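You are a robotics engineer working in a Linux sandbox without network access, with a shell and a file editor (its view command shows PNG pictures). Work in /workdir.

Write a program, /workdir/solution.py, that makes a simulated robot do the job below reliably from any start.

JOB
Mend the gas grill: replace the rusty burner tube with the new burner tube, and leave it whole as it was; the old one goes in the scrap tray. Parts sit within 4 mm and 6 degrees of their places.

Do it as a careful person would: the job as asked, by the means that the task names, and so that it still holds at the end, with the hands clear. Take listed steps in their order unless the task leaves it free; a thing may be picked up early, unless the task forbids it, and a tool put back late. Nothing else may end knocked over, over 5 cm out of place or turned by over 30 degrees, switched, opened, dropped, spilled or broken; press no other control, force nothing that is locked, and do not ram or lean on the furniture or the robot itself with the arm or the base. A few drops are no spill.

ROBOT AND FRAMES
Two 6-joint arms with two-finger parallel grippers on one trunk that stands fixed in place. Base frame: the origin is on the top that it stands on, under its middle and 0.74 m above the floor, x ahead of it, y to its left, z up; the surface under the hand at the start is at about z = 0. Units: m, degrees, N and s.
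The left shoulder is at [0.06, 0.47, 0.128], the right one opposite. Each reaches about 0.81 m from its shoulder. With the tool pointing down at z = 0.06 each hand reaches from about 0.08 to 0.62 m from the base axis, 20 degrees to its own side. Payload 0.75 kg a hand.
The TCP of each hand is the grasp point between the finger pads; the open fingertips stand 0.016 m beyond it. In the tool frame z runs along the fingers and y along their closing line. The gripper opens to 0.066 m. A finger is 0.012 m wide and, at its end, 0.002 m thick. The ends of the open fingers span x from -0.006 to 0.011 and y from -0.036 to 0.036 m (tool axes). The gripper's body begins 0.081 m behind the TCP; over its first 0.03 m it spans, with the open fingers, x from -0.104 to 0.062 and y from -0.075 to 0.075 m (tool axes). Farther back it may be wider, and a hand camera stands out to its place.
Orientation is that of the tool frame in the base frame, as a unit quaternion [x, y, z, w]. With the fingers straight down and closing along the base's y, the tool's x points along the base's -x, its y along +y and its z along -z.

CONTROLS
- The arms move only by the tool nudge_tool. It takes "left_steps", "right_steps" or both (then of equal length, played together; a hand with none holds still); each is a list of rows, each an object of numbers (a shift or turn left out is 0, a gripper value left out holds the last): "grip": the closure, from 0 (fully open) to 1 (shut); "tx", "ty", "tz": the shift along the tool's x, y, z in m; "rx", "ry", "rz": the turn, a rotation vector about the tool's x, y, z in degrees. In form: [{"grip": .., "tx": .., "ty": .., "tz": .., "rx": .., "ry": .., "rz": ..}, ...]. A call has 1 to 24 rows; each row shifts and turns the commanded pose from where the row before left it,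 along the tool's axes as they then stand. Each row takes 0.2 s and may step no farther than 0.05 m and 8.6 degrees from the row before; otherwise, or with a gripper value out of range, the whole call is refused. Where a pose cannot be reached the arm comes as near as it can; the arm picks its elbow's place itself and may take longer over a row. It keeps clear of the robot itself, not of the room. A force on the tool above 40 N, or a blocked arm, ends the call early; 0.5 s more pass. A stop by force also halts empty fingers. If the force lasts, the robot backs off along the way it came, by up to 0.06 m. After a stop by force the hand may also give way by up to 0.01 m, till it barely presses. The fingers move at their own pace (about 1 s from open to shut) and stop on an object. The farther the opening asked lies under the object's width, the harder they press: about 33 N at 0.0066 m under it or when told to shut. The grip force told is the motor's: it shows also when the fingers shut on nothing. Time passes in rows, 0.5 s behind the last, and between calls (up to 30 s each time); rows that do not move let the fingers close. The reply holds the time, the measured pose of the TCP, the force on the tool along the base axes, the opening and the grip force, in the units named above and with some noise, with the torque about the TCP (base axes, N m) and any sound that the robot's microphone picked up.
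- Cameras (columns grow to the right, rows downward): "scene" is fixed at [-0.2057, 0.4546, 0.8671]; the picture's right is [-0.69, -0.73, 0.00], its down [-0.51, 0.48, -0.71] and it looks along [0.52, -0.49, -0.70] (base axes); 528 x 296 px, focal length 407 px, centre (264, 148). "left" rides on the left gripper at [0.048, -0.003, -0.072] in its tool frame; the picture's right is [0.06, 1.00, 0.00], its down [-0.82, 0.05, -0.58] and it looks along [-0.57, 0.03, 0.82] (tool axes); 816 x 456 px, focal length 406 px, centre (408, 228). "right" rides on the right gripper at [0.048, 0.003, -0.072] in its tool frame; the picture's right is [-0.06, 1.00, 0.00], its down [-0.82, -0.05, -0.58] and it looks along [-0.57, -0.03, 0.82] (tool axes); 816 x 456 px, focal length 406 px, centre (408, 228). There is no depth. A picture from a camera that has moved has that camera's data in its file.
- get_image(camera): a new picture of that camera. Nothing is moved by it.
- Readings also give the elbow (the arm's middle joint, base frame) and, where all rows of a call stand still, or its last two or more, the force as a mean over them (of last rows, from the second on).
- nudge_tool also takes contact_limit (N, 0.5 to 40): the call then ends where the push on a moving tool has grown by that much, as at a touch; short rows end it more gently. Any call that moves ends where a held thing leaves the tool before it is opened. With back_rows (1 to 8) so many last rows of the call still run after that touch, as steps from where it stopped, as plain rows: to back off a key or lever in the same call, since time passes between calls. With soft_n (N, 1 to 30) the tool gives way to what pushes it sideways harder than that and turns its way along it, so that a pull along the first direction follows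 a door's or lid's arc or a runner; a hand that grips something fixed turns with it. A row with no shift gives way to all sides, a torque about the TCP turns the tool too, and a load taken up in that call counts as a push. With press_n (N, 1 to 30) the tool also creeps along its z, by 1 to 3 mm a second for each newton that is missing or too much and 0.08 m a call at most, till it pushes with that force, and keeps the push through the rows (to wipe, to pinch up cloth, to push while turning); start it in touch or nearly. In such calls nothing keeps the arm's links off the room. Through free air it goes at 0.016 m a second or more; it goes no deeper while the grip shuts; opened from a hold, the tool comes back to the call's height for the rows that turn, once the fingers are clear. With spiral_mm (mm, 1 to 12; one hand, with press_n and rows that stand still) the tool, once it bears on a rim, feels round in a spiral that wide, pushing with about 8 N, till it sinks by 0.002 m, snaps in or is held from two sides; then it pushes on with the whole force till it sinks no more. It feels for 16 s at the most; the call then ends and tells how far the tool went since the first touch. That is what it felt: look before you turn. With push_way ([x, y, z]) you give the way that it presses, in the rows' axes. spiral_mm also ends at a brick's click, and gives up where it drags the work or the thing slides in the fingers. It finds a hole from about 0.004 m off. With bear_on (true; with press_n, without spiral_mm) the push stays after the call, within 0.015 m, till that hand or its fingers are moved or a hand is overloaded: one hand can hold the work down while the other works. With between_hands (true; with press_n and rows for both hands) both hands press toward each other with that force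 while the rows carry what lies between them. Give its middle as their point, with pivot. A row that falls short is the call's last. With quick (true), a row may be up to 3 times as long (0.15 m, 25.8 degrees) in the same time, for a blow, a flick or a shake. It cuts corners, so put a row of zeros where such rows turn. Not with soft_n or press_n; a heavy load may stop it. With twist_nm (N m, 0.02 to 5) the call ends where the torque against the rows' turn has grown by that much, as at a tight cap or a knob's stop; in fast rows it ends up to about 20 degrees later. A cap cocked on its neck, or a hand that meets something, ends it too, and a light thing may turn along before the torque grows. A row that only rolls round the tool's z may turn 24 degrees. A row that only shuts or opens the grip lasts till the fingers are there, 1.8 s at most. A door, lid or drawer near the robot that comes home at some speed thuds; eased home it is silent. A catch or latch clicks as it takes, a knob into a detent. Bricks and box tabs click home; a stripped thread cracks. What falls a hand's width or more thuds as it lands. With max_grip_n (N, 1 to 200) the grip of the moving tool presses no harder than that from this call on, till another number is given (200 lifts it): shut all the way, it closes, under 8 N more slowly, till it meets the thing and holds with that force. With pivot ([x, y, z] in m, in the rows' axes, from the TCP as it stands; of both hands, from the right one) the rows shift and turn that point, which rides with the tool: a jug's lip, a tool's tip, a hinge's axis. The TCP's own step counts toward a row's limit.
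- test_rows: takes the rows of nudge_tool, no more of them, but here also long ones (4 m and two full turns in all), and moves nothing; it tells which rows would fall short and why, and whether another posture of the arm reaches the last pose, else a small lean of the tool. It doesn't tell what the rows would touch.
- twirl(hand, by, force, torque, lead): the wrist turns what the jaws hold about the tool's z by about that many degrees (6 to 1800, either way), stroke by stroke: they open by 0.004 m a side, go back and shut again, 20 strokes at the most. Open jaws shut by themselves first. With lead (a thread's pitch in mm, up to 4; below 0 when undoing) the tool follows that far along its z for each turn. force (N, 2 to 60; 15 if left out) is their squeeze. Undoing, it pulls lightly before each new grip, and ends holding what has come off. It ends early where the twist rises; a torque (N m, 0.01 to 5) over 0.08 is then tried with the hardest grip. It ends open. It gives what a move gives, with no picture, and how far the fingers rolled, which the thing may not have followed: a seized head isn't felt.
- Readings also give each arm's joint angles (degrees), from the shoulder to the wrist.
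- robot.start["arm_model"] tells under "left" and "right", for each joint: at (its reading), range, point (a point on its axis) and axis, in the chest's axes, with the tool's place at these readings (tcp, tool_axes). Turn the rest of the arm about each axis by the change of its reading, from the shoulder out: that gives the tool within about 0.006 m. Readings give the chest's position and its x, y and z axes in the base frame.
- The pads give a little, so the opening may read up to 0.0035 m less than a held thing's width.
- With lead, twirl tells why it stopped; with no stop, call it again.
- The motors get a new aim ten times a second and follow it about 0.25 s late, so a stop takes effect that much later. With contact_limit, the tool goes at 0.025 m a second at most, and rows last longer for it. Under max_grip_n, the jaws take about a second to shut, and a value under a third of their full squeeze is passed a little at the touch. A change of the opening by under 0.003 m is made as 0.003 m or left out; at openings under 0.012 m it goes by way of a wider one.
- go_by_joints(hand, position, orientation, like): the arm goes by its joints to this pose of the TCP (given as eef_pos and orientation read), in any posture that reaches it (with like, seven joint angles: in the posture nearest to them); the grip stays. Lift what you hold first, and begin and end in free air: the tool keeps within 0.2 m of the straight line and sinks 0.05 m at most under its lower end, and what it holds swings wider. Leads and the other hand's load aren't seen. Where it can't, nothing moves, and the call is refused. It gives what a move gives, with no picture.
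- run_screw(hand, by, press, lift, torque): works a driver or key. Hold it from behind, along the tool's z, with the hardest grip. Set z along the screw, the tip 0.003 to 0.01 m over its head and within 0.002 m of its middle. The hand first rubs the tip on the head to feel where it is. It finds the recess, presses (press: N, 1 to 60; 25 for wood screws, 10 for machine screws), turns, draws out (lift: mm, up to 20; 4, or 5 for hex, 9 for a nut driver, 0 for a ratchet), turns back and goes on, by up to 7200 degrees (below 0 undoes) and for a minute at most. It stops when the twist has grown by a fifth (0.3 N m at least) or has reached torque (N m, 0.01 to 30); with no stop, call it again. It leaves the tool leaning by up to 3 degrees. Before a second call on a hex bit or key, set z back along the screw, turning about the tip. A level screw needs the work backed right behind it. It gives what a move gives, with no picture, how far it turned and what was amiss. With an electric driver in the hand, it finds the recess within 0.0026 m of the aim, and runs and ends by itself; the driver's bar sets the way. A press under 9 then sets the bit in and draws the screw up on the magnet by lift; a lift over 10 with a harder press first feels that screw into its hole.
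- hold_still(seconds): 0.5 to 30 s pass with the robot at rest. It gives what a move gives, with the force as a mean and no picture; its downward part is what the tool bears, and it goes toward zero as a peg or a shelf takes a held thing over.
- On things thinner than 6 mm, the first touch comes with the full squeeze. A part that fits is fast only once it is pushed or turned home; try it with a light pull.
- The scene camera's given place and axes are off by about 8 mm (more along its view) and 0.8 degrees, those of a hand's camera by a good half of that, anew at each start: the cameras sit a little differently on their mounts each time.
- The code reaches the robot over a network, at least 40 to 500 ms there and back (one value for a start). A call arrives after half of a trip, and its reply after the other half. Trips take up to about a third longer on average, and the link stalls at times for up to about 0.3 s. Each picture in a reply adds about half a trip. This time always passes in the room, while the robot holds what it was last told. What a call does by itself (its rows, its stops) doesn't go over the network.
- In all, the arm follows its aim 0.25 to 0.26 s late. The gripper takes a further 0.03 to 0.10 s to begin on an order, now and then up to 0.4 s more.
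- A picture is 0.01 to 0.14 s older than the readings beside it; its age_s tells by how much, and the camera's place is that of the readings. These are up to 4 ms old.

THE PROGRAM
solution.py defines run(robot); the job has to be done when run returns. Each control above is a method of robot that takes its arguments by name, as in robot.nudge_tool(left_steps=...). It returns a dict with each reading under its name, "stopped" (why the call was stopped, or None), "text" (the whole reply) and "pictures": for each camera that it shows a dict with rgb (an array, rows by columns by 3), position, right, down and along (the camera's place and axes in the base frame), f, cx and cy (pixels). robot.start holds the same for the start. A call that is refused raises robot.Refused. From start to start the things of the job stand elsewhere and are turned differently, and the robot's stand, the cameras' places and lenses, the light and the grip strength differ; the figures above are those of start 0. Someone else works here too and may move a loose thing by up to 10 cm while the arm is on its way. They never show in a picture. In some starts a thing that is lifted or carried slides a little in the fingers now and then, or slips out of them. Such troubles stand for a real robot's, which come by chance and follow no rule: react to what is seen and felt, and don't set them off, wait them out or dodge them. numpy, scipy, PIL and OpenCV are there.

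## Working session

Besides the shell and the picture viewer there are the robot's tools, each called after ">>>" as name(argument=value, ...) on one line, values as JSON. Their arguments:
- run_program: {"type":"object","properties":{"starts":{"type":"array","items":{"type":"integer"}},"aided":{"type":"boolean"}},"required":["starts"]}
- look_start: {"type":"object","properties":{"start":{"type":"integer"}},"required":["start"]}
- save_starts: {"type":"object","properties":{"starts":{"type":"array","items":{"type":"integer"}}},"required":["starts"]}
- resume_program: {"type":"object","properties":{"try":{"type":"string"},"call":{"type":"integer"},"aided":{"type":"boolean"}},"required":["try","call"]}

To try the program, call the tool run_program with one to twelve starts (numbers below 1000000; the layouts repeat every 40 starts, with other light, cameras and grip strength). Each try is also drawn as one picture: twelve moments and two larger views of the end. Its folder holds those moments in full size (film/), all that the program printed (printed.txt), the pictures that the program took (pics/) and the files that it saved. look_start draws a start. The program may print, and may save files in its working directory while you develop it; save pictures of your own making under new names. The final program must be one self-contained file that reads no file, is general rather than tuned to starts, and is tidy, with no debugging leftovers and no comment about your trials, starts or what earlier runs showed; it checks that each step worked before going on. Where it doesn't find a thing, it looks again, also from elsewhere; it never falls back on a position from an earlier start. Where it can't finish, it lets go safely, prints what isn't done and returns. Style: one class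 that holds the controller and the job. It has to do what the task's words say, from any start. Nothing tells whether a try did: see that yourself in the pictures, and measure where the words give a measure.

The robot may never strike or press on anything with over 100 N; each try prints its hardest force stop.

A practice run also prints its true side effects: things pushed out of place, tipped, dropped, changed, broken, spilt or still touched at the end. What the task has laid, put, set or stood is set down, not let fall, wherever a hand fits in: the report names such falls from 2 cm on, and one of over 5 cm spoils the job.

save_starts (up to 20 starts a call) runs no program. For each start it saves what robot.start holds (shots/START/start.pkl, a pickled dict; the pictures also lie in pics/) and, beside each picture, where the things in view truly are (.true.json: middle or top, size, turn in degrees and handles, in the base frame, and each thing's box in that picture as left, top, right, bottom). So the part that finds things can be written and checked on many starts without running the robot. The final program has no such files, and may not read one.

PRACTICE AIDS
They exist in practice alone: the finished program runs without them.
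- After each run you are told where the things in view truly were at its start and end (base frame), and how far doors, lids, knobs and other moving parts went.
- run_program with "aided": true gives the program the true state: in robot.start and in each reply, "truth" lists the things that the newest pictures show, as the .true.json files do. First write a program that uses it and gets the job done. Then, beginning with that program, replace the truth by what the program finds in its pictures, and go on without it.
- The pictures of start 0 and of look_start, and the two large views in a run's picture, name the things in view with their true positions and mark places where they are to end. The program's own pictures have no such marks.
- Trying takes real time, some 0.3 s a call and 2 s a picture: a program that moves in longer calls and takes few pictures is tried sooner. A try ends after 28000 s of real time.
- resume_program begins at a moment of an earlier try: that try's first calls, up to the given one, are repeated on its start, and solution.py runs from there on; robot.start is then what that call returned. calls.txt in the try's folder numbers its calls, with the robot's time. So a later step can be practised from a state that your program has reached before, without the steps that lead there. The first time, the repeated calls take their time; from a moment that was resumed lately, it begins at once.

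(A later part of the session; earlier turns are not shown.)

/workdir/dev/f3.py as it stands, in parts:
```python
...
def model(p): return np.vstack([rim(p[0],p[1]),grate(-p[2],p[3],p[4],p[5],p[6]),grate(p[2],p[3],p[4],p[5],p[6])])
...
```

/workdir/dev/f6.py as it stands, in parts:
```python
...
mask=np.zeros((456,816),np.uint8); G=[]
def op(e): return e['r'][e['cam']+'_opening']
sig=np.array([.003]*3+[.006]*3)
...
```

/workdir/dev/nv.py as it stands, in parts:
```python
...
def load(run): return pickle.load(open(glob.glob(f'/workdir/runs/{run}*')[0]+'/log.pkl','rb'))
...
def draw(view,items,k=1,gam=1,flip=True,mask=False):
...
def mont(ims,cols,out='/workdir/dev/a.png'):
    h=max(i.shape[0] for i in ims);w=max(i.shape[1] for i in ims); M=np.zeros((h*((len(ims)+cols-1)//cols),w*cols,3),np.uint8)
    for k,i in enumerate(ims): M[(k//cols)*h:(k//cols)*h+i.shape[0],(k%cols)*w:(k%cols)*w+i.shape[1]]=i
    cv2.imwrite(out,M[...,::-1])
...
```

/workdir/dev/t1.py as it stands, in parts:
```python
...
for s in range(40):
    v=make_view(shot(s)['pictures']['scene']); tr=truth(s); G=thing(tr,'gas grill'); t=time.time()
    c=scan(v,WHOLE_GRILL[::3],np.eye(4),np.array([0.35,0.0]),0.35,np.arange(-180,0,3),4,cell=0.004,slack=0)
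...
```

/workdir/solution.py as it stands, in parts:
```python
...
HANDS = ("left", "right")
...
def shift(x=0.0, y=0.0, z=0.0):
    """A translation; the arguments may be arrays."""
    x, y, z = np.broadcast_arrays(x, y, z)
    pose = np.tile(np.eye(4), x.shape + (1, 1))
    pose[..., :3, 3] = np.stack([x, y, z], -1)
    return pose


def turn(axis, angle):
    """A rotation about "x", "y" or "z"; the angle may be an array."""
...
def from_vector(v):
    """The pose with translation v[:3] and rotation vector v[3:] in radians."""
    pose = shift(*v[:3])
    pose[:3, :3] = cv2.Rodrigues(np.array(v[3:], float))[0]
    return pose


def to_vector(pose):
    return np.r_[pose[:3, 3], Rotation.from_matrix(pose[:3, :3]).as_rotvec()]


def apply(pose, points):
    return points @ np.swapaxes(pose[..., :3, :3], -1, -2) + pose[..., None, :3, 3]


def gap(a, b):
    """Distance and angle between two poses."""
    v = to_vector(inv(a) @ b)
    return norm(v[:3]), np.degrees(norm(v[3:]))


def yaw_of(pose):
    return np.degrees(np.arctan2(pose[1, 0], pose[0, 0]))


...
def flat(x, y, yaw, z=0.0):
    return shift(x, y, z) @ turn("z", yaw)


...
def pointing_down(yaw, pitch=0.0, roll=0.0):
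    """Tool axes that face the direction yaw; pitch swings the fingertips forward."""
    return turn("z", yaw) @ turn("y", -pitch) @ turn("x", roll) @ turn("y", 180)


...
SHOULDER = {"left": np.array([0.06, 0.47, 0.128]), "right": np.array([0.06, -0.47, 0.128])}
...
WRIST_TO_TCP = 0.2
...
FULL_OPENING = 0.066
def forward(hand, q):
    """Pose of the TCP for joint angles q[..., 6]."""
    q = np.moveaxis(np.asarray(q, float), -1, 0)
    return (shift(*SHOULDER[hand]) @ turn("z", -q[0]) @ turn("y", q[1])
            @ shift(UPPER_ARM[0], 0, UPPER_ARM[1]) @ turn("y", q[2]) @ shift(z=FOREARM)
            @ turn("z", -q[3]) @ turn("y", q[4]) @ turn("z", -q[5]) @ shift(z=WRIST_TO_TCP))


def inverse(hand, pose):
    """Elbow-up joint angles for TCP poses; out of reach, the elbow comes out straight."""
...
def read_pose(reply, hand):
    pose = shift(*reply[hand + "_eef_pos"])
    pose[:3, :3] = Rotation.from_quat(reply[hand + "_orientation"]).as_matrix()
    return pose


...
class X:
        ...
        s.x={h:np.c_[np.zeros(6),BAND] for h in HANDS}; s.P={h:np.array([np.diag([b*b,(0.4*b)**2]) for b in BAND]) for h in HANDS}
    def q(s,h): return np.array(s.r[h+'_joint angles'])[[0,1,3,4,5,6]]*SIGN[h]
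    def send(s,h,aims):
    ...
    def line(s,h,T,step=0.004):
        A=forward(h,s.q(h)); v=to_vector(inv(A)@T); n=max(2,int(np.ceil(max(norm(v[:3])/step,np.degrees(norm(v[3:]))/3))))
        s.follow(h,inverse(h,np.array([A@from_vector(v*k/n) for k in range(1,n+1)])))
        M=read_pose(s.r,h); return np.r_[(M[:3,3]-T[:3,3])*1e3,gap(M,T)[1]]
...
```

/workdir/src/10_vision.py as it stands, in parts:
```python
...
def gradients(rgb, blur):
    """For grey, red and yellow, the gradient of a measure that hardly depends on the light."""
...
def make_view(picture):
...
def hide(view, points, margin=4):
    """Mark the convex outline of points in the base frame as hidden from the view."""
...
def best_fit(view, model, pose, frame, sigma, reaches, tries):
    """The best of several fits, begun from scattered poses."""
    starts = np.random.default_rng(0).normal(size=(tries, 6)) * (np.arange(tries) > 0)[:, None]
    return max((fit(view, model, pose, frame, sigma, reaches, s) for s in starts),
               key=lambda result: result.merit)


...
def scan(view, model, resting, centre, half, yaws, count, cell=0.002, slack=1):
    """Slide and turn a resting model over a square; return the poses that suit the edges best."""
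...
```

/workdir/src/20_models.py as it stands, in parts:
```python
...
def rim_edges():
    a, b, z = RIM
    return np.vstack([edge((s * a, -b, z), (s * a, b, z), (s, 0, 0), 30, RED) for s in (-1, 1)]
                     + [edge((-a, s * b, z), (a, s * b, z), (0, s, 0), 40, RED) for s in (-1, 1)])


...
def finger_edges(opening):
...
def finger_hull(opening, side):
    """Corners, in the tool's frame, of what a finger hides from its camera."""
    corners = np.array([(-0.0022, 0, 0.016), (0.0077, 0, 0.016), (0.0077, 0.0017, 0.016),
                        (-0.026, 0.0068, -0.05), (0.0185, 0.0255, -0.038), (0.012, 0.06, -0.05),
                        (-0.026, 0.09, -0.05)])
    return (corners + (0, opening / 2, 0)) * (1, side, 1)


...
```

View /workdir/dev/a.png

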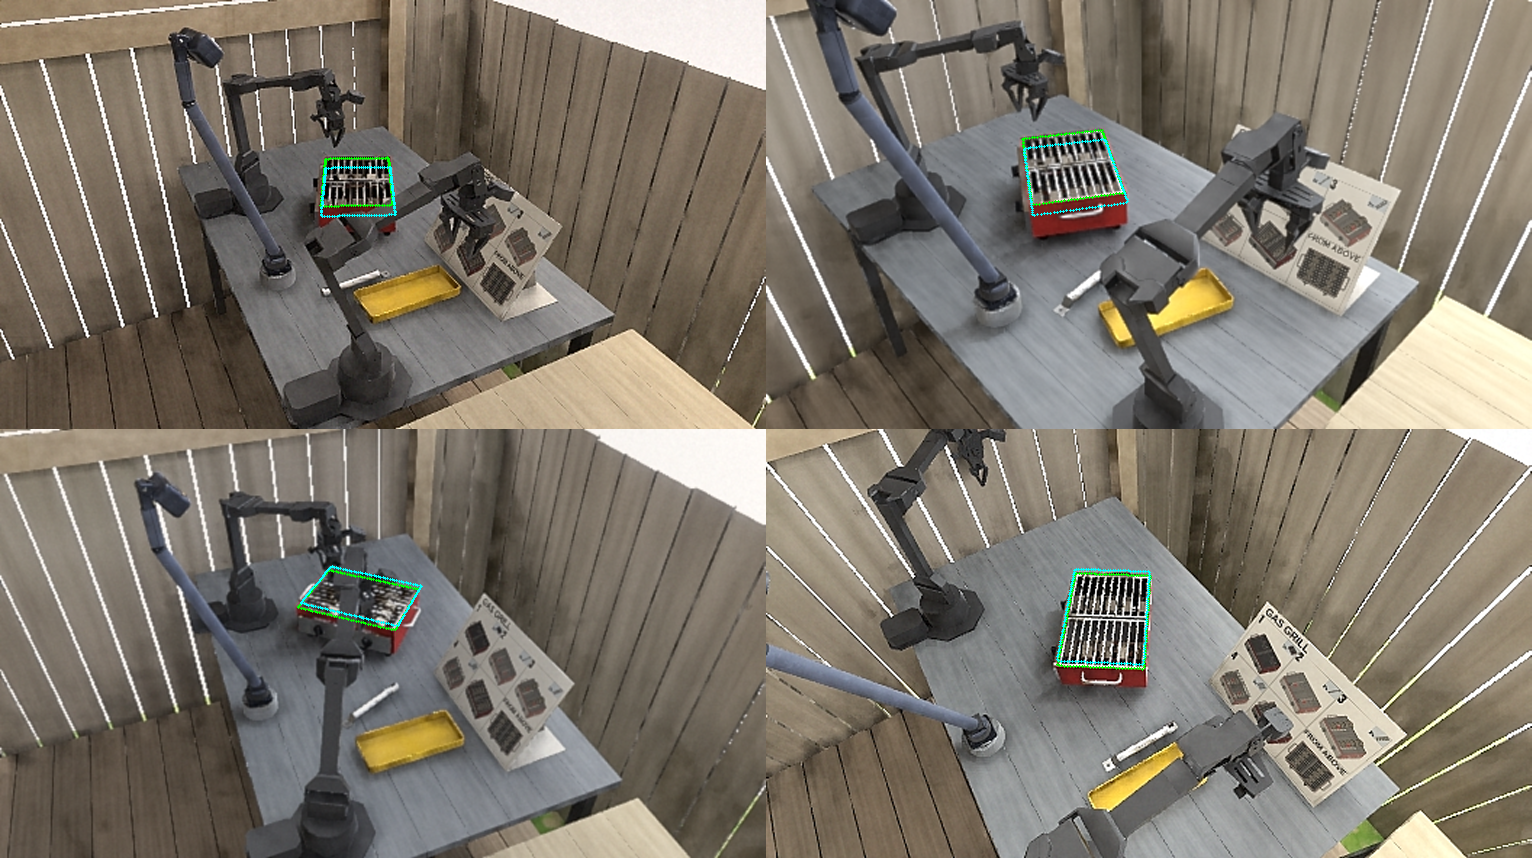

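```bash
cd /workdir; df -h . | tail -1; ls runs/010_start3/pics | head -8; du -sh runs/010_start3/pics; cat runs/010_start3/pics/$(ls runs/010_start3/pics | grep json | sed -n 5p) | head -c 700; grep -n -i "get_image" runs/010_start3/calls.txt | head -3
cat > src/30_control.py <<'E'
# ---------------------------------------------------------------- the controller and the job

MIRROR = {"left": np.ones(6), "right": np.array([-1, 1, 1, -1, 1, -1])}
USUAL_PLAY = np.array([0.18, 0.8, 0.38, 0.13, 0.14, 0.12])
LONGEST_REACH = 0.598
ROW_KEYS = ("tx", "ty", "tz", "rx", "ry", "rz")


def within_reach(hand, pose):
    """The pose, drawn level toward the shoulder as far as the arm's length demands."""
    wrist = pose[:3, 3] - WRIST_TO_TCP * pose[:3, 2] - SHOULDER[hand]
    radius = norm(wrist[:2])
    spare = np.sqrt(max(LONGEST_REACH ** 2 - wrist[2] ** 2, 0.01)) - radius
    return shift(*(min(spare, 0) * wrist[:2] / radius)) @ pose


def polar(hand, point):
    """Bearing and level distance of a point from a shoulder."""
    x, y = np.asarray(point)[:2] - SHOULDER[hand][:2]
    return np.degrees(np.arctan2(y, x)), np.hypot(x, y)


def arc(hand, start, goal, bow=0.0):
    """Poses that swing round the shoulder from start to goal, keeping what is level so."""
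    q0, q1 = inverse(hand, start), inverse(hand, goal)
    spin = (q0[0] - q1[0]) + (q1[5] - q0[5])
    rest = goal[:3, :3] @ start[:3, :3].T @ turn("z", -spin)[:3, :3]
    spin += np.degrees(np.arctan2(rest[1, 0] - rest[0, 1], rest[0, 0] + rest[1, 1]))
    lean = to_vector(inv(turn("z", spin) @ start) @ goal)[3:]
    a, b = (np.r_[polar(hand, p[:3, 3]), p[2, 3]] for p in (start, goal))
    length = np.hypot(np.radians(b[0] - a[0]) * max(a[1], b[1]), norm(b[1:] - a[1:])) + 2 * bow
    count = 2 + int(max(length / 0.021, (abs(spin) + np.degrees(norm(lean))) / 4.2))
    poses = []
    for t in np.sin(np.arange(1, count + 1) / count * np.pi / 2) ** 2:
        bearing, radius, z = a + t * (b - a)
        pose = turn("z", t * spin) @ start @ from_vector(np.r_[0, 0, 0, t * lean])
        pose[:3, 3] = (flat(*SHOULDER[hand][:2], bearing)
                       @ shift(radius - 4 * bow * t * (1 - t), 0, z))[:3, 3]
        poses.append(within_reach(hand, pose))
    return np.array(poses[:-1] + [goal])


class GrillRepair:
    """Drives both arms through the repair, guided by the cameras."""

    def __init__(self, robot):
        self.robot = robot
        self.reply = robot.start
        self.fresh = True
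        self.arm = {}
        for hand in HANDS:
            eye = inv(read_pose(robot.start, hand)) @ make_view(robot.start["pictures"][hand]).pose
            self.arm[hand] = SimpleNamespace(
                stated_eye=eye, eye=eye, offset=np.zeros(6), lead=np.zeros(6), play=USUAL_PLAY.copy(),
                doubt=np.array([np.diag([p, 0.3 * p]) ** 2 for p in USUAL_PLAY]))
        self.grill = None

    # ------------------------------------------------------------ moving

    def joints(self, hand):
        return np.array(self.reply[hand + "_joint angles"])[[0, 1, 3, 4, 5, 6]] * MIRROR[hand]

    def tool(self, hand):
        """Where the TCP truly is."""
        return forward(hand, inverse(hand, read_pose(self.reply, hand)) + self.arm[hand].offset)

    def opening(self, hand):
        return self.reply[hand + "_opening"]

    def take_in(self, reply):
        """Keep a reply; what a joint has moved by is no longer lead of its command."""
        before = {hand: self.joints(hand) for hand in HANDS}
        self.reply, self.fresh = reply, True
        for hand in HANDS:
            self.arm[hand].lead -= self.joints(hand) - before[hand]

    def refresh(self):
        if not self.fresh:
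            self.take_in(self.robot.hold_still(seconds=0.5))

    def follow(self, hand, poses, touching=False):
        """Lead the TCP through true poses; return whether the move ran to its end.

        Friction makes each joint trail its command by its play, so the command leads by as
        much. Lead and play are estimated from the free moves.
        """
        self.refresh()
        arm, start = self.arm[hand], self.joints(hand)
        aims, side, mark = [start + arm.lead], np.zeros(6), start
        for q in inverse(hand, np.array(poses)) - arm.offset:
            moves = np.abs(q - mark) > 0.07
            side, mark = np.where(moves, np.sign(q - mark), side), np.where(moves, q, mark)
            aims.append(q + np.where(side, side * arm.play, 0.7 * np.clip(arm.lead, -arm.play, arm.play)))
        commanded = list(forward(hand, np.array(aims + aims[-1:])))
        rows = []
        for a, b in zip(commanded, commanded[1:]):
            v = to_vector(inv(a) @ b)
            parts = 1 + int(max(norm(v[:3]) / 0.045, norm(v[3:]) / 0.14))
            steps = [from_vector(v * k / parts) for k in range(parts + 1)]
            for c, d in zip(steps, steps[1:]):
                v = to_vector(inv(c) @ d)
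                rows.append(dict(zip(ROW_KEYS, np.r_[v[:3], np.degrees(v[3:])].tolist())))
        arm.lead = aims[-1] - start
        for batch in np.array_split(rows, 1 + (len(rows) - 1) // 24):
            self.take_in(self.robot.nudge_tool(**{hand + "_steps": list(batch)}))
            if self.reply["stopped"] or "short" in self.reply["text"]:
                arm.lead[:] = 0
                arm.doubt[:, 0, 0] = 1
                return False
        if not touching:
            self.learn_play(arm, side, self.joints(hand) - start)
        return True

    @staticmethod
    def learn_play(arm, side, travelled):
        """A Kalman step for each joint: one that has been moving leads by just its play."""
        for j, doubt in enumerate(arm.doubt):
            doubt += np.diag([0.03 ** 2 + (0.02 * np.abs(travelled).max()) ** 2, 0.01 ** 2])
            if side[j] * travelled[j] > 0.15 or side[j] * arm.lead[j] > arm.play[j]:
                slope = np.array([1, -side[j]])
                gain = doubt @ slope / (slope @ doubt @ slope + 0.15 ** 2)
                change = gain * (arm.lead[j] - side[j] * arm.play[j])
                arm.lead[j] -= change[0]
                arm.play[j] = np.clip(arm.play[j] - change[1], 0.4 * USUAL_PLAY[j], 1.6 * USUAL_PLAY[j])
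                doubt -= np.outer(gain, slope @ doubt)

    def glide(self, hand, goal, step=0.004, touching=False):
        """Go to goal in a straight line."""
        self.refresh()
        start = self.tool(hand)
        v = to_vector(inv(start) @ goal)
        count = 2 + int(max(norm(v[:3]) / step, np.degrees(norm(v[3:])) / 3))
        return self.follow(hand, [start @ from_vector(v * k / count) for k in range(1, count + 1)],
                           touching)

    def settle(self, hand, goal, level=0.0007, height=0.0015):
        """Glide to goal and correct until the TCP is within the given distances of it."""
        for _ in range(6):
            if not self.glide(hand, goal):
                return False
            miss = self.tool(hand)[:3, 3] - goal[:3, 3]
            if norm(miss[:2]) < level and abs(miss[2]) < height and gap(self.tool(hand), goal)[1] < 0.5:
                break
        return True

    def swing(self, hand, goal, bow=0.0):
        self.refresh()
        return self.follow(hand, arc(hand, self.tool(hand), goal, bow))

    def set_opening(self, hand, opening):
        row = {"grip": float(np.clip(1 - opening / FULL_OPENING, 0, 1))}
        self.take_in(self.robot.nudge_tool(**{hand + "_steps": [row]}))

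    def rest(self, hand):
        """Fold the arm up ahead of its own shoulder, drawing it in before it turns."""
        for bearing in (polar(hand, self.tool(hand)[:3, 3])[0], 0):
            goal = flat(*SHOULDER[hand][:2], bearing) @ shift(0.22, 0, 0.29) @ pointing_down(0)
            if gap(self.tool(hand), goal)[0] > 0.02:
                self.swing(hand, goal)

    # ------------------------------------------------------------ looking

    def look(self, camera):
        """A new picture, with the camera's true pose and with the fingers marked as hidden."""
        view = make_view(self.robot.get_image(camera=camera)["pictures"][camera])
        self.fresh = False
        if camera in HANDS:
            arm = self.arm[camera]
            view.joints = inverse(camera, view.pose @ inv(arm.stated_eye))
            view.tool = forward(camera, view.joints + arm.offset)
            view.pose = view.tool @ arm.eye
            for side in (-1, 1):
                hide(view, apply(view.tool, finger_hull(self.opening(camera), side)))
        return view

    def viewpoint(self, hand, target, height, around=0.0, pitch=0.0):
        """A TCP pose at the given height whose camera has the target before it."""
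        ahead = (height + 0.072 - target[2]) * np.tan(np.radians(27 + pitch)) - 0.048
        bearing, radius = polar(hand, target)
        place = flat(*target[:2], bearing + around) @ shift(-min(ahead, radius - 0.2), 0, height)
        for _ in range(3):
            x, y = target[:2] - place[:2, 3]
            facing = np.degrees(np.arctan2(y, x)) if ahead < radius - 0.2 else bearing + around
            place = within_reach(hand, shift(*place[:3, 3]) @ pointing_down(facing, pitch))
        return place

    # ------------------------------------------------------------ calibrating

    def find_own_fingers(self, hand):
        """Learn from the outline of its fingers how a camera sits on the hand."""
        arm = self.arm[hand]
        for bearing, radius in ((0, 0.22), (-20, 0.2), (20, 0.24), (0, 0.3)):
            self.swing(hand, flat(*SHOULDER[hand][:2], bearing) @ shift(radius, 0, 0.29)
                       @ pointing_down(0, -12))
            view = self.look(hand)
            view.hidden[:] = 0
            result = best_fit(view, finger_edges(self.opening(hand)), view.tool, view.pose,
                              (0.004, 0.004, 0.005, 0.4, 0.4, 0.4), (30, 15, 8, 4, 3), 12)
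            if result.share > 0.7:
                arm.eye = inv(result.pose) @ view.pose
                return
        raise RuntimeError(f"the {hand} camera does not make out its own fingers")

    def spy_grill(self):
        """A rough place of the grill from the scene camera, or None."""
        view = self.look("scene")
        poses = scan(view, WHOLE_GRILL[::3], np.eye(4), np.array([0.35, 0.0]), 0.4,
                     np.arange(-180, 0, 3), 4, cell=0.004, slack=0)
        result = max((fit(view, WHOLE_GRILL, p, p, (0.01, 0.01, 0.008, 0.8, 0.8, 3), (3, 2, 2))
                      for p in poses), key=lambda r: r.merit)
        return result.pose if result.share > 0.3 else None

    @staticmethod
    def sight_grill(view, near, known):
        """The whole grill in a hand's picture; the camera's pose may be degrees off."""
        poses = [near] if known else []
        poses += scan(view, WHOLE_GRILL[::3], np.eye(4), near[:2, 3], 0.2, np.arange(-180, 0, 3), 3,
                      cell=0.004)
        results = []
        for pose in poses:
            rough = best_fit(view, rim_edges(), pose, pose @ shift(z=RIM[2]),
                             (0.015, 0.015, 0.015, 4, 4, 3), (40, 25, 15, 8), 3)
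            results.append(best_fit(view, WHOLE_GRILL, rough.pose, rough.pose @ shift(z=RIM[2]),
                                    (0.003, 0.003, 0.003, 1, 1, 0.7), (8, 5, 3, 3), 4))
        result = max(results, key=lambda r: r.merit)
        return result.pose if result.share > 0.6 and result.hits > 200 else None

    def solve_calibration(self, sightings, eyes):
        """Fit joint offsets, camera mounts and the grill's place; return each sighting's miss."""
        scale = np.r_[[0.001] * 3, np.radians([0.25] * 3)]
        mount = np.r_[[0.0007] * 3, np.radians([0.25] * 3)]

        def misses(v):
            grill = flat(*v[24:])
            return np.array([
                to_vector(inv(grill @ inv(seen)) @ forward(hand, q + v[12 * i:12 * i + 6])
                          @ eyes[hand] @ from_vector(v[12 * i + 6:12 * i + 12] * mount)) / scale
                for hand, q, seen in sightings for i in [HANDS.index(hand)]])

        prior = np.tile([1 / 3] * 6 + [1] * 6, 2)
        v = least_squares(lambda v: np.r_[misses(v).ravel(), v[:24] * prior],
                          np.r_[np.zeros(24), self.grill[:2, 3], yaw_of(self.grill)]).x
        for hand, values in zip(HANDS, v[:24].reshape(2, 12)):
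            self.arm[hand].offset = values[:6]
            self.arm[hand].eye = eyes[hand] @ from_vector(values[6:] * mount)
        self.grill = flat(*v[24:])
        return norm(misses(v), axis=1)

    def calibrate(self):
        """Look at the grill from several sides with each hand, to learn the joints' errors."""
        for hand in HANDS:
            self.find_own_fingers(hand)
        eyes = {hand: self.arm[hand].eye for hand in HANDS}
        self.grill = self.spy_grill()
        sightings = []
        for hand in HANDS:
            for height, around, pitch in ((0.30, 0, 5), (0.24, 60, 0), (0.25, -60, 0), (0.22, 0, 22)):
                target = self.grill[:3, 3] + (0, 0, RIM[2])
                self.swing(hand, self.viewpoint(hand, target, height, around, pitch))
                view = self.look(hand)
                pose = self.sight_grill(view, self.grill, bool(sightings))
                if pose is not None:
                    sightings.append((hand, view.joints, inv(view.pose) @ pose))
                    if len(sightings) == 1:
                        self.grill = flat(*pose[:2, 3], yaw_of(pose))
                    self.solve_calibration(sightings, eyes)
            self.rest(hand)
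        return self.solve_calibration(sightings, eyes)

E
cat > dev/devtail.py <<'E'

import pickle as _pk, time as _tm, traceback as _tb
np.set_printoptions(suppress=True,linewidth=200,precision=2)
LOG=[]
_fit=fit
def fit(view,model,pose,frame,sigma,reaches,start=np.zeros(6)):
    r=_fit(view,model,pose,frame,sigma,reaches,start)
    if hasattr(view,'rec'):
        k=len(model); old=view.rec['fits'].get(k)
        if old is None or r.merit>old['merit']: view.rec['fits'][k]=dict(model=model.astype(np.float32),pose=r.pose,merit=r.merit,share=r.share,hits=r.hits)
    return r
class Spy:
    def __init__(s,robot): s.r=robot; s.start=robot.start; s.Refused=robot.Refused; s.n=0; s.truth=None; s.t=0
    def __getattr__(s,name):
        def call(**kw):
            s.n+=1; r=getattr(s.r,name)(**kw)
            if name=='get_image': s.truth=r.get('truth')
            else:
                s.t=r.get('t')
                x=[l for l in r['text'].split('\n') if not l.startswith(('t:','left_','right_','chest','left joints','right joints'))]
                if x or r['stopped']: print('   !',s.n,name,x)
            return r
        return call
class Dev(GrillRepair):
    def look(self,camera,*a,**k):
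        v=super().look(camera,*a,**k)
        v.rec=dict(n=self.robot.n,cam=camera,pose=v.pose,tool=getattr(v,'tool',None),joints=getattr(v,'joints',None),f=v.f,centre=v.centre,fits={},truth=self.robot.truth,op=self.opening(camera) if camera in HANDS else 0,t=self.robot.t)
        LOG.append(v.rec); return v
def dif(A,B):
    v=to_vector(inv(A)@B); return np.r_[v[:3]*1e3,np.degrees(v[3:])]
def thing(tr,name,f=lambda t:True):
    t=[t for t in tr or [] if t['name']==name and 'centre' in t and f(t)]
    if not t: return None
    t=t[0]; T=flat(*t['centre'][:2],t['yaw'],t['centre'][2]-t['size'][2]/2)
    return T@shift(y=0.018) if name=='gas grill' else T
E
cat > dev/e9.py <<'E'
def run(robot):
    x=Dev(Spy(robot))
    try:
        for h in HANDS: x.rest(h)
        m=x.calibrate(); print('miss',m)
        for h in HANDS: print(h,x.arm[h].offset,dif(x.arm[h].stated_eye,x.arm[h].eye),x.arm[h].play)
        x.look('scene'); tr=x.robot.truth; print('grill',dif(thing(tr,'gas grill'),x.grill))
        U=thing(tr,'burner tube',lambda t:t['centre'][2]<0.03); h='right'
        if U is None: U=thing(robot.start['truth'],'burner tube',lambda t:t['centre'][2]<0.03)
        x.swing(h,x.viewpoint(h,U[:3,3],0.26)); x.look(h)
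        x.swing(h,x.viewpoint(h,U[:3,3],0.17)); x.look(h)
        yaw=min((90,-90),key=lambda a:abs(inverse(h,U@shift(z=0.1)@pointing_down(a))[5]))
        x.swing(h,U@shift(z=0.17)@pointing_down(yaw)); x.look(h)
        x.set_opening(h,0.044)
        x.settle(h,U@shift(z=0.075)@pointing_down(yaw)); x.look(h)
        x.settle(h,U@shift(z=0.02)@pointing_down(yaw)); x.look(h)
        x.set_opening(h,0); x.look(h); print(x.opening(h))
        x.settle(h,U@shift(z=0.04)@pointing_down(yaw)); x.look(h)
        x.settle(h,U@shift(z=0.019)@pointing_down(yaw)); x.set_opening(h,0.05); x.glide(h,U@shift(z=0.15)@pointing_down(yaw),0.01)
    except Exception: _tb.print_exc(file=__import__('sys').stdout)
    _pk.dump(LOG,open('log.pkl','wb'))
E
cat src/*.py dev/devtail.py dev/e9.py > solution.py; python -c "import solution"
```

```text
/dev/vda        252G  1.9G   80G   3% /
000_left.json
000_left.png
000_right.json
000_right.png
000_scene.json
000_scene.png
004_scene.json
004_scene.png
11M	runs/010_start3/pics
{"position": [0.2498, 0.4714, 0.3504], "right": [-0.0576, 0.9983, -0.0153], "down": [0.8155, 0.0559, 0.576], "along": [0.5759, 0.0207, -0.8173], "f": 406.4, "cx": 408.0, "cy": 228.0, "age_s": 0.048}3:3 10.0 s get_image
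4:4 10.3 s get_image
5:5 10.6 s get_image
```

>>> run_program(starts=[32,22,7,13], aided=true)

```text
start 32: the program ran to its end; ended at 129 s after 73 calls; force stops 0; side effects: none; picture: runs/013_start32/film.png
truly, at the start (base frame, m): gas grill middle [0.348, 0.244, 0.064], turned -115.0 degrees; burner tube middle [0.404, 0.311, 0.058], turned -115.0 degrees; heat shield middle [0.4, 0.312, 0.088], turned -115.0 degrees; grill grate middle [0.4, 0.312, 0.116], turned -115.0 degrees; burner tube middle [0.195, -0.123, 0.013], turned -87.0 degrees; heat shield middle [0.33, 0.16, 0.088], turned -115.0 degrees; grill grate middle [0.329, 0.16, 0.116], turned -115.0 degrees; rusty burner tube middle [0.333, 0.158, 0.058], turned -115.0 degrees; scrap tray top [0.3, -0.235, 0.004], turned -90.0 degrees; scrap tray middle [0.3, -0.235, 0.014], turned -90.0 degrees; leaflet middle [0.573, -0.229, 0.133], turned -91.0 degrees
truly, at the end (base frame, m): gas grill middle [0.348, 0.244, 0.064], turned -115.0 degrees; burner tube middle [0.404, 0.311, 0.058], turned -115.0 degrees; heat shield middle [0.4, 0.312, 0.088], turned -115.0 degrees; grill grate middle [0.4, 0.312, 0.116], turned -115.0 degrees; burner tube middle [0.196, -0.123, 0.013], turned -87.0 degrees; heat shield middle [0.33, 0.16, 0.088], turned -115.0 degrees; grill grate middle [0.329, 0.16, 0.116], turned -115.0 degrees; rusty burner tube middle [0.333, 0.158, 0.058], turned -115.0 degrees; scrap tray top [0.3, -0.235, 0.004], turned -90.0 degrees; scrap tray middle [0.3, -0.235, 0.014], turned -90.0 degrees; leaflet middle [0.573, -0.229, 0.133], turned -91.0 degrees
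miss [0.71 1.04 0.88 0.78 0.89 0.54 0.56 0.62]
left [ 1.89  0.53 -0.34 -5.2  -1.63 -1.46] [ 2.28 -0.07  1.09 -0.46 -0.01  0.05] [0.16 0.51 0.37 0.12 0.14 0.12]
right [ 0.62  0.11 -0.48 -0.97 -0.7   1.15] [-4.26  1.83  5.75  0.21 -0.4  -0.08] [0.14 0.53 0.45 0.12 0.16 0.13]
grill [-4.84  6.3   0.    0.    0.   -0.15]
0.0211

start 22: the program ran to its end; ended at 141 s after 82 calls; force stops 0; side effects: none; picture: runs/013_start22/film.png
truly, at the start (base frame, m): gas grill middle [0.369, 0.016, 0.064], turned -53.0 degrees; burner tube middle [0.336, 0.096, 0.058], turned -53.0 degrees; heat shield middle [0.333, 0.094, 0.088], turned -53.0 degrees; grill grate middle [0.333, 0.094, 0.116], turned -53.0 degrees; burner tube middle [0.318, -0.297, 0.013], turned 75.0 degrees; heat shield middle [0.433, -0.041, 0.088], turned -53.0 degrees; grill grate middle [0.433, -0.041, 0.116], turned -53.0 degrees; rusty burner tube middle [0.436, -0.039, 0.058], turned -53.0 degrees; scrap tray top [0.35, -0.435, 0.004], turned -90.0 degrees; scrap tray middle [0.35, -0.435, 0.014], turned -90.0 degrees; leaflet middle [0.648, -0.483, 0.133], turned -96.0 degrees
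truly, at the end (base frame, m): gas grill middle [0.369, 0.016, 0.064], turned -53.0 degrees; burner tube middle [0.336, 0.096, 0.058], turned -53.0 degrees; heat shield middle [0.333, 0.094, 0.088], turned -53.0 degrees; grill grate middle [0.333, 0.094, 0.116], turned -53.0 degrees; burner tube middle [0.318, -0.295, 0.013], turned 75.0 degrees; heat shield middle [0.433, -0.041, 0.088], turned -53.0 degrees; grill grate middle [0.433, -0.041, 0.116], turned -53.0 degrees; rusty burner tube middle [0.436, -0.039, 0.058], turned -53.0 degrees; scrap tray top [0.35, -0.435, 0.004], turned -90.0 degrees; scrap tray middle [0.35, -0.435, 0.014], turned -90.0 degrees; leaflet middle [0.648, -0.483, 0.133], turned -96.0 degrees
miss [0.93 0.97 1.08 1.44 0.47 0.69 0.43 0.91]
left [ 0.37 -0.35  0.18 -1.48  2.48  2.44] [-2.08 -5.14 -2.74  0.04  0.16  0.05] [0.17 0.64 0.39 0.13 0.15 0.12]
right [-1.11  0.18 -0.29  2.75  2.32  2.07] [-4.05  5.19 -3.46 -0.08 -0.14 -0.21] [0.16 0.5  0.32 0.12 0.15 0.11]
grill [-4.89 -7.24  0.    0.    0.   -0.46]
0.021

start 7: the program ran to its end; ended at 160 s after 72 calls; force stops 0; side effects: none; picture: runs/013_start7/film.png
truly, at the start (base frame, m): gas grill middle [0.388, 0.238, 0.064], turned -43.0 degrees; burner tube middle [0.341, 0.311, 0.058], turned -43.0 degrees; heat shield middle [0.338, 0.308, 0.088], turned -43.0 degrees; grill grate middle [0.338, 0.308, 0.116], turned -43.0 degrees; burner tube middle [0.302, -0.115, 0.013], turned 113.0 degrees; heat shield middle [0.462, 0.195, 0.088], turned -43.0 degrees; grill grate middle [0.462, 0.195, 0.116], turned -43.0 degrees; rusty burner tube middle [0.465, 0.198, 0.058], turned -43.0 degrees; scrap tray top [0.35, -0.285, 0.004], turned -90.0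 degrees; scrap tray middle [0.35, -0.285, 0.014], turned -90.0 degrees; leaflet middle [0.638, -0.255, 0.133], turned -88.0 degrees
truly, at the end (base frame, m): gas grill middle [0.388, 0.238, 0.064], turned -43.0 degrees; burner tube middle [0.341, 0.311, 0.058], turned -43.0 degrees; heat shield middle [0.338, 0.308, 0.088], turned -43.0 degrees; grill grate middle [0.338, 0.308, 0.116], turned -43.0 degrees; burner tube middle [0.301, -0.115, 0.013], turned 113.0 degrees; heat shield middle [0.462, 0.195, 0.088], turned -43.0 degrees; grill grate middle [0.462, 0.195, 0.116], turned -43.0 degrees; rusty burner tube middle [0.465, 0.198, 0.058], turned -43.0 degrees; scrap tray top [0.35, -0.285, 0.004], turned -90.0 degrees; scrap tray middle [0.35, -0.285, 0.014], turned -90.0 degrees; leaflet middle [0.638, -0.255, 0.133], turned -88.0 degrees
miss [0.79 1.19 0.73 0.56 0.81 0.55 1.29 1.9 ]
left [-0.56 -0.34  0.29  0.67  1.19 -2.24] [ -0.17   3.29 -11.11   0.38   0.39   0.23] [0.16 0.58 0.4  0.13 0.14 0.12]
right [ 0.3  -0.48  0.43 -0.8   1.71  1.35] [ 1.17 -1.95 -9.37 -0.19 -0.01  0.34] [0.16 0.65 0.44 0.13 0.11 0.12]
grill [-3.75 -2.52  0.    0.    0.    0.44]
0.0208

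start 13: the program ran to its end; ended at 134 s after 71 calls; force stops 0; side effects: none; picture: runs/013_start13/film.png
truly, at the start (base frame, m): gas grill middle [0.447, 0.142, 0.064], turned -126.0 degrees; burner tube middle [0.515, 0.196, 0.058], turned -126.0 degrees; heat shield middle [0.512, 0.199, 0.088], turned -126.0 degrees; grill grate middle [0.512, 0.199, 0.116], turned -126.0 degrees; burner tube middle [0.282, -0.214, 0.013], turned -64.0 degrees; heat shield middle [0.412, 0.063, 0.088], turned -126.0 degrees; grill grate middle [0.412, 0.063, 0.116], turned -126.0 degrees; rusty burner tube middle [0.415, 0.061, 0.058], turned -126.0 degrees; scrap tray top [0.35, -0.385, 0.004], turned -90.0 degrees; scrap tray middle [0.35, -0.385, 0.014], turned -90.0 degrees; leaflet middle [0.662, -0.362, 0.133], turned -80.0 degrees
truly, at the end (base frame, m): gas grill middle [0.447, 0.142, 0.064], turned -126.0 degrees; burner tube middle [0.515, 0.196, 0.058], turned -126.0 degrees; heat shield middle [0.512, 0.199, 0.088], turned -126.0 degrees; grill grate middle [0.512, 0.199, 0.116], turned -126.0 degrees; burner tube middle [0.283, -0.217, 0.013], turned -65.0 degrees; heat shield middle [0.412, 0.063, 0.088], turned -126.0 degrees; grill grate middle [0.412, 0.063, 0.116], turned -126.0 degrees; rusty burner tube middle [0.415, 0.061, 0.058], turned -126.0 degrees; scrap tray top [0.35, -0.385, 0.004], turned -90.0 degrees; scrap tray middle [0.35, -0.385, 0.014], turned -90.0 degrees; leaflet middle [0.662, -0.362, 0.133], turned -80.0 degrees
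miss [0.73 1.11 1.29 0.85 0.98 0.93 0.82 0.97]
left [-0.16  0.11  0.12 -1.97  0.93  1.13] [-2.63 -3.47 11.3  -0.2   0.09 -0.3 ] [0.17 0.59 0.37 0.12 0.14 0.11]
right [ 0.22  0.68 -1.45 -2.07 -0.46 -0.99] [-0.02  2.59 -4.29  0.16 -0.13  0.35] [0.15 0.7  0.37 0.13 0.12 0.12]
grill [-6.7  -4.7   0.    0.    0.    0.24]
0.0211
```

```bash
cd /workdir/dev; cat >> nv.py <<'E'
def views(run):
    d=glob.glob(f'/workdir/runs/{run}*')[0]; out=[]
    for r in pickle.load(open(d+'/log.pkl','rb')):
        out.append(SimpleNamespace(**r,path=f"{d}/pics/{r['n']:03d}_{r['cam']}.png"))
    return out
def full(v):
    v.rgb=np.ascontiguousarray(cv2.imread(v.path)[...,::-1]); v.slopes=gradients(v.rgb,0.6); v.hidden=np.zeros(v.rgb.shape[:2],np.uint8)
    if v.cam in HANDS:
        for side in(-1,1): hide(v,apply(v.tool,finger_hull(v.op,side)))
    return v
E
cat > sv.py <<'E'
# usage: sv.py cols scale [m] [n] run:idx[,idx] ...
from nv import *
cols=int(sys.argv[1]); k=float(sys.argv[2]); ims=[]; cs=[(0,255,0),(255,0,255),(0,255,255),(255,128,0)]
for a in sys.argv[3:]:
    if ':' not in a: continue
    run,idx=a.split(':'); V=views(run)
    for i in map(int,idx.split(',')):
        v=full(V[i]); im=draw(v,[] if 'n' in sys.argv else [(f['model'],f['pose'],cs[j%4]) for j,f in enumerate(v.fits.values())],k,0.85,mask='m' in sys.argv)
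        cv2.putText(im,f"{i} n{v.n} "+' '.join('%.2f'%f['share'] for f in v.fits.values()),(3,14),0,0.45,(255,255,0),1); ims.append(im)
mont(ims,cols)
E
python sv.py 3 0.62 013_start32:-7,-5,-4,-3,-1 013_start22:-7,-5,-4,-1
```

```text
[ WARN:0@0.590] global loadsave.cpp:275 findDecoder imread_('/workdir/runs/013_start32/pics/044_right.png'): can't open/read file: check file path/integrity
Traceback (most recent call last):
  File "/workdir/dev/sv.py", line 8, in <module>
    v=full(V[i]); im=draw(v,[] if 'n' in sys.argv else [(f['model'],f['pose'],cs[j%4]) for j,f in enumerate(v.fits.values())],k,0.85,mask='m' in sys.argv)
  File "/workdir/dev/nv.py", line 38, in full
    v.rgb=np.ascontiguousarray(cv2.imread(v.path)[...,::-1]); v.slopes=gradients(v.rgb,0.6); v.hidden=np.zeros(v.rgb.shape[:2],np.uint8)
                               ~~~~~~~~~~~~~~~~~~^^^^^^^^^^
TypeError: 'NoneType' object is not subscriptable
```

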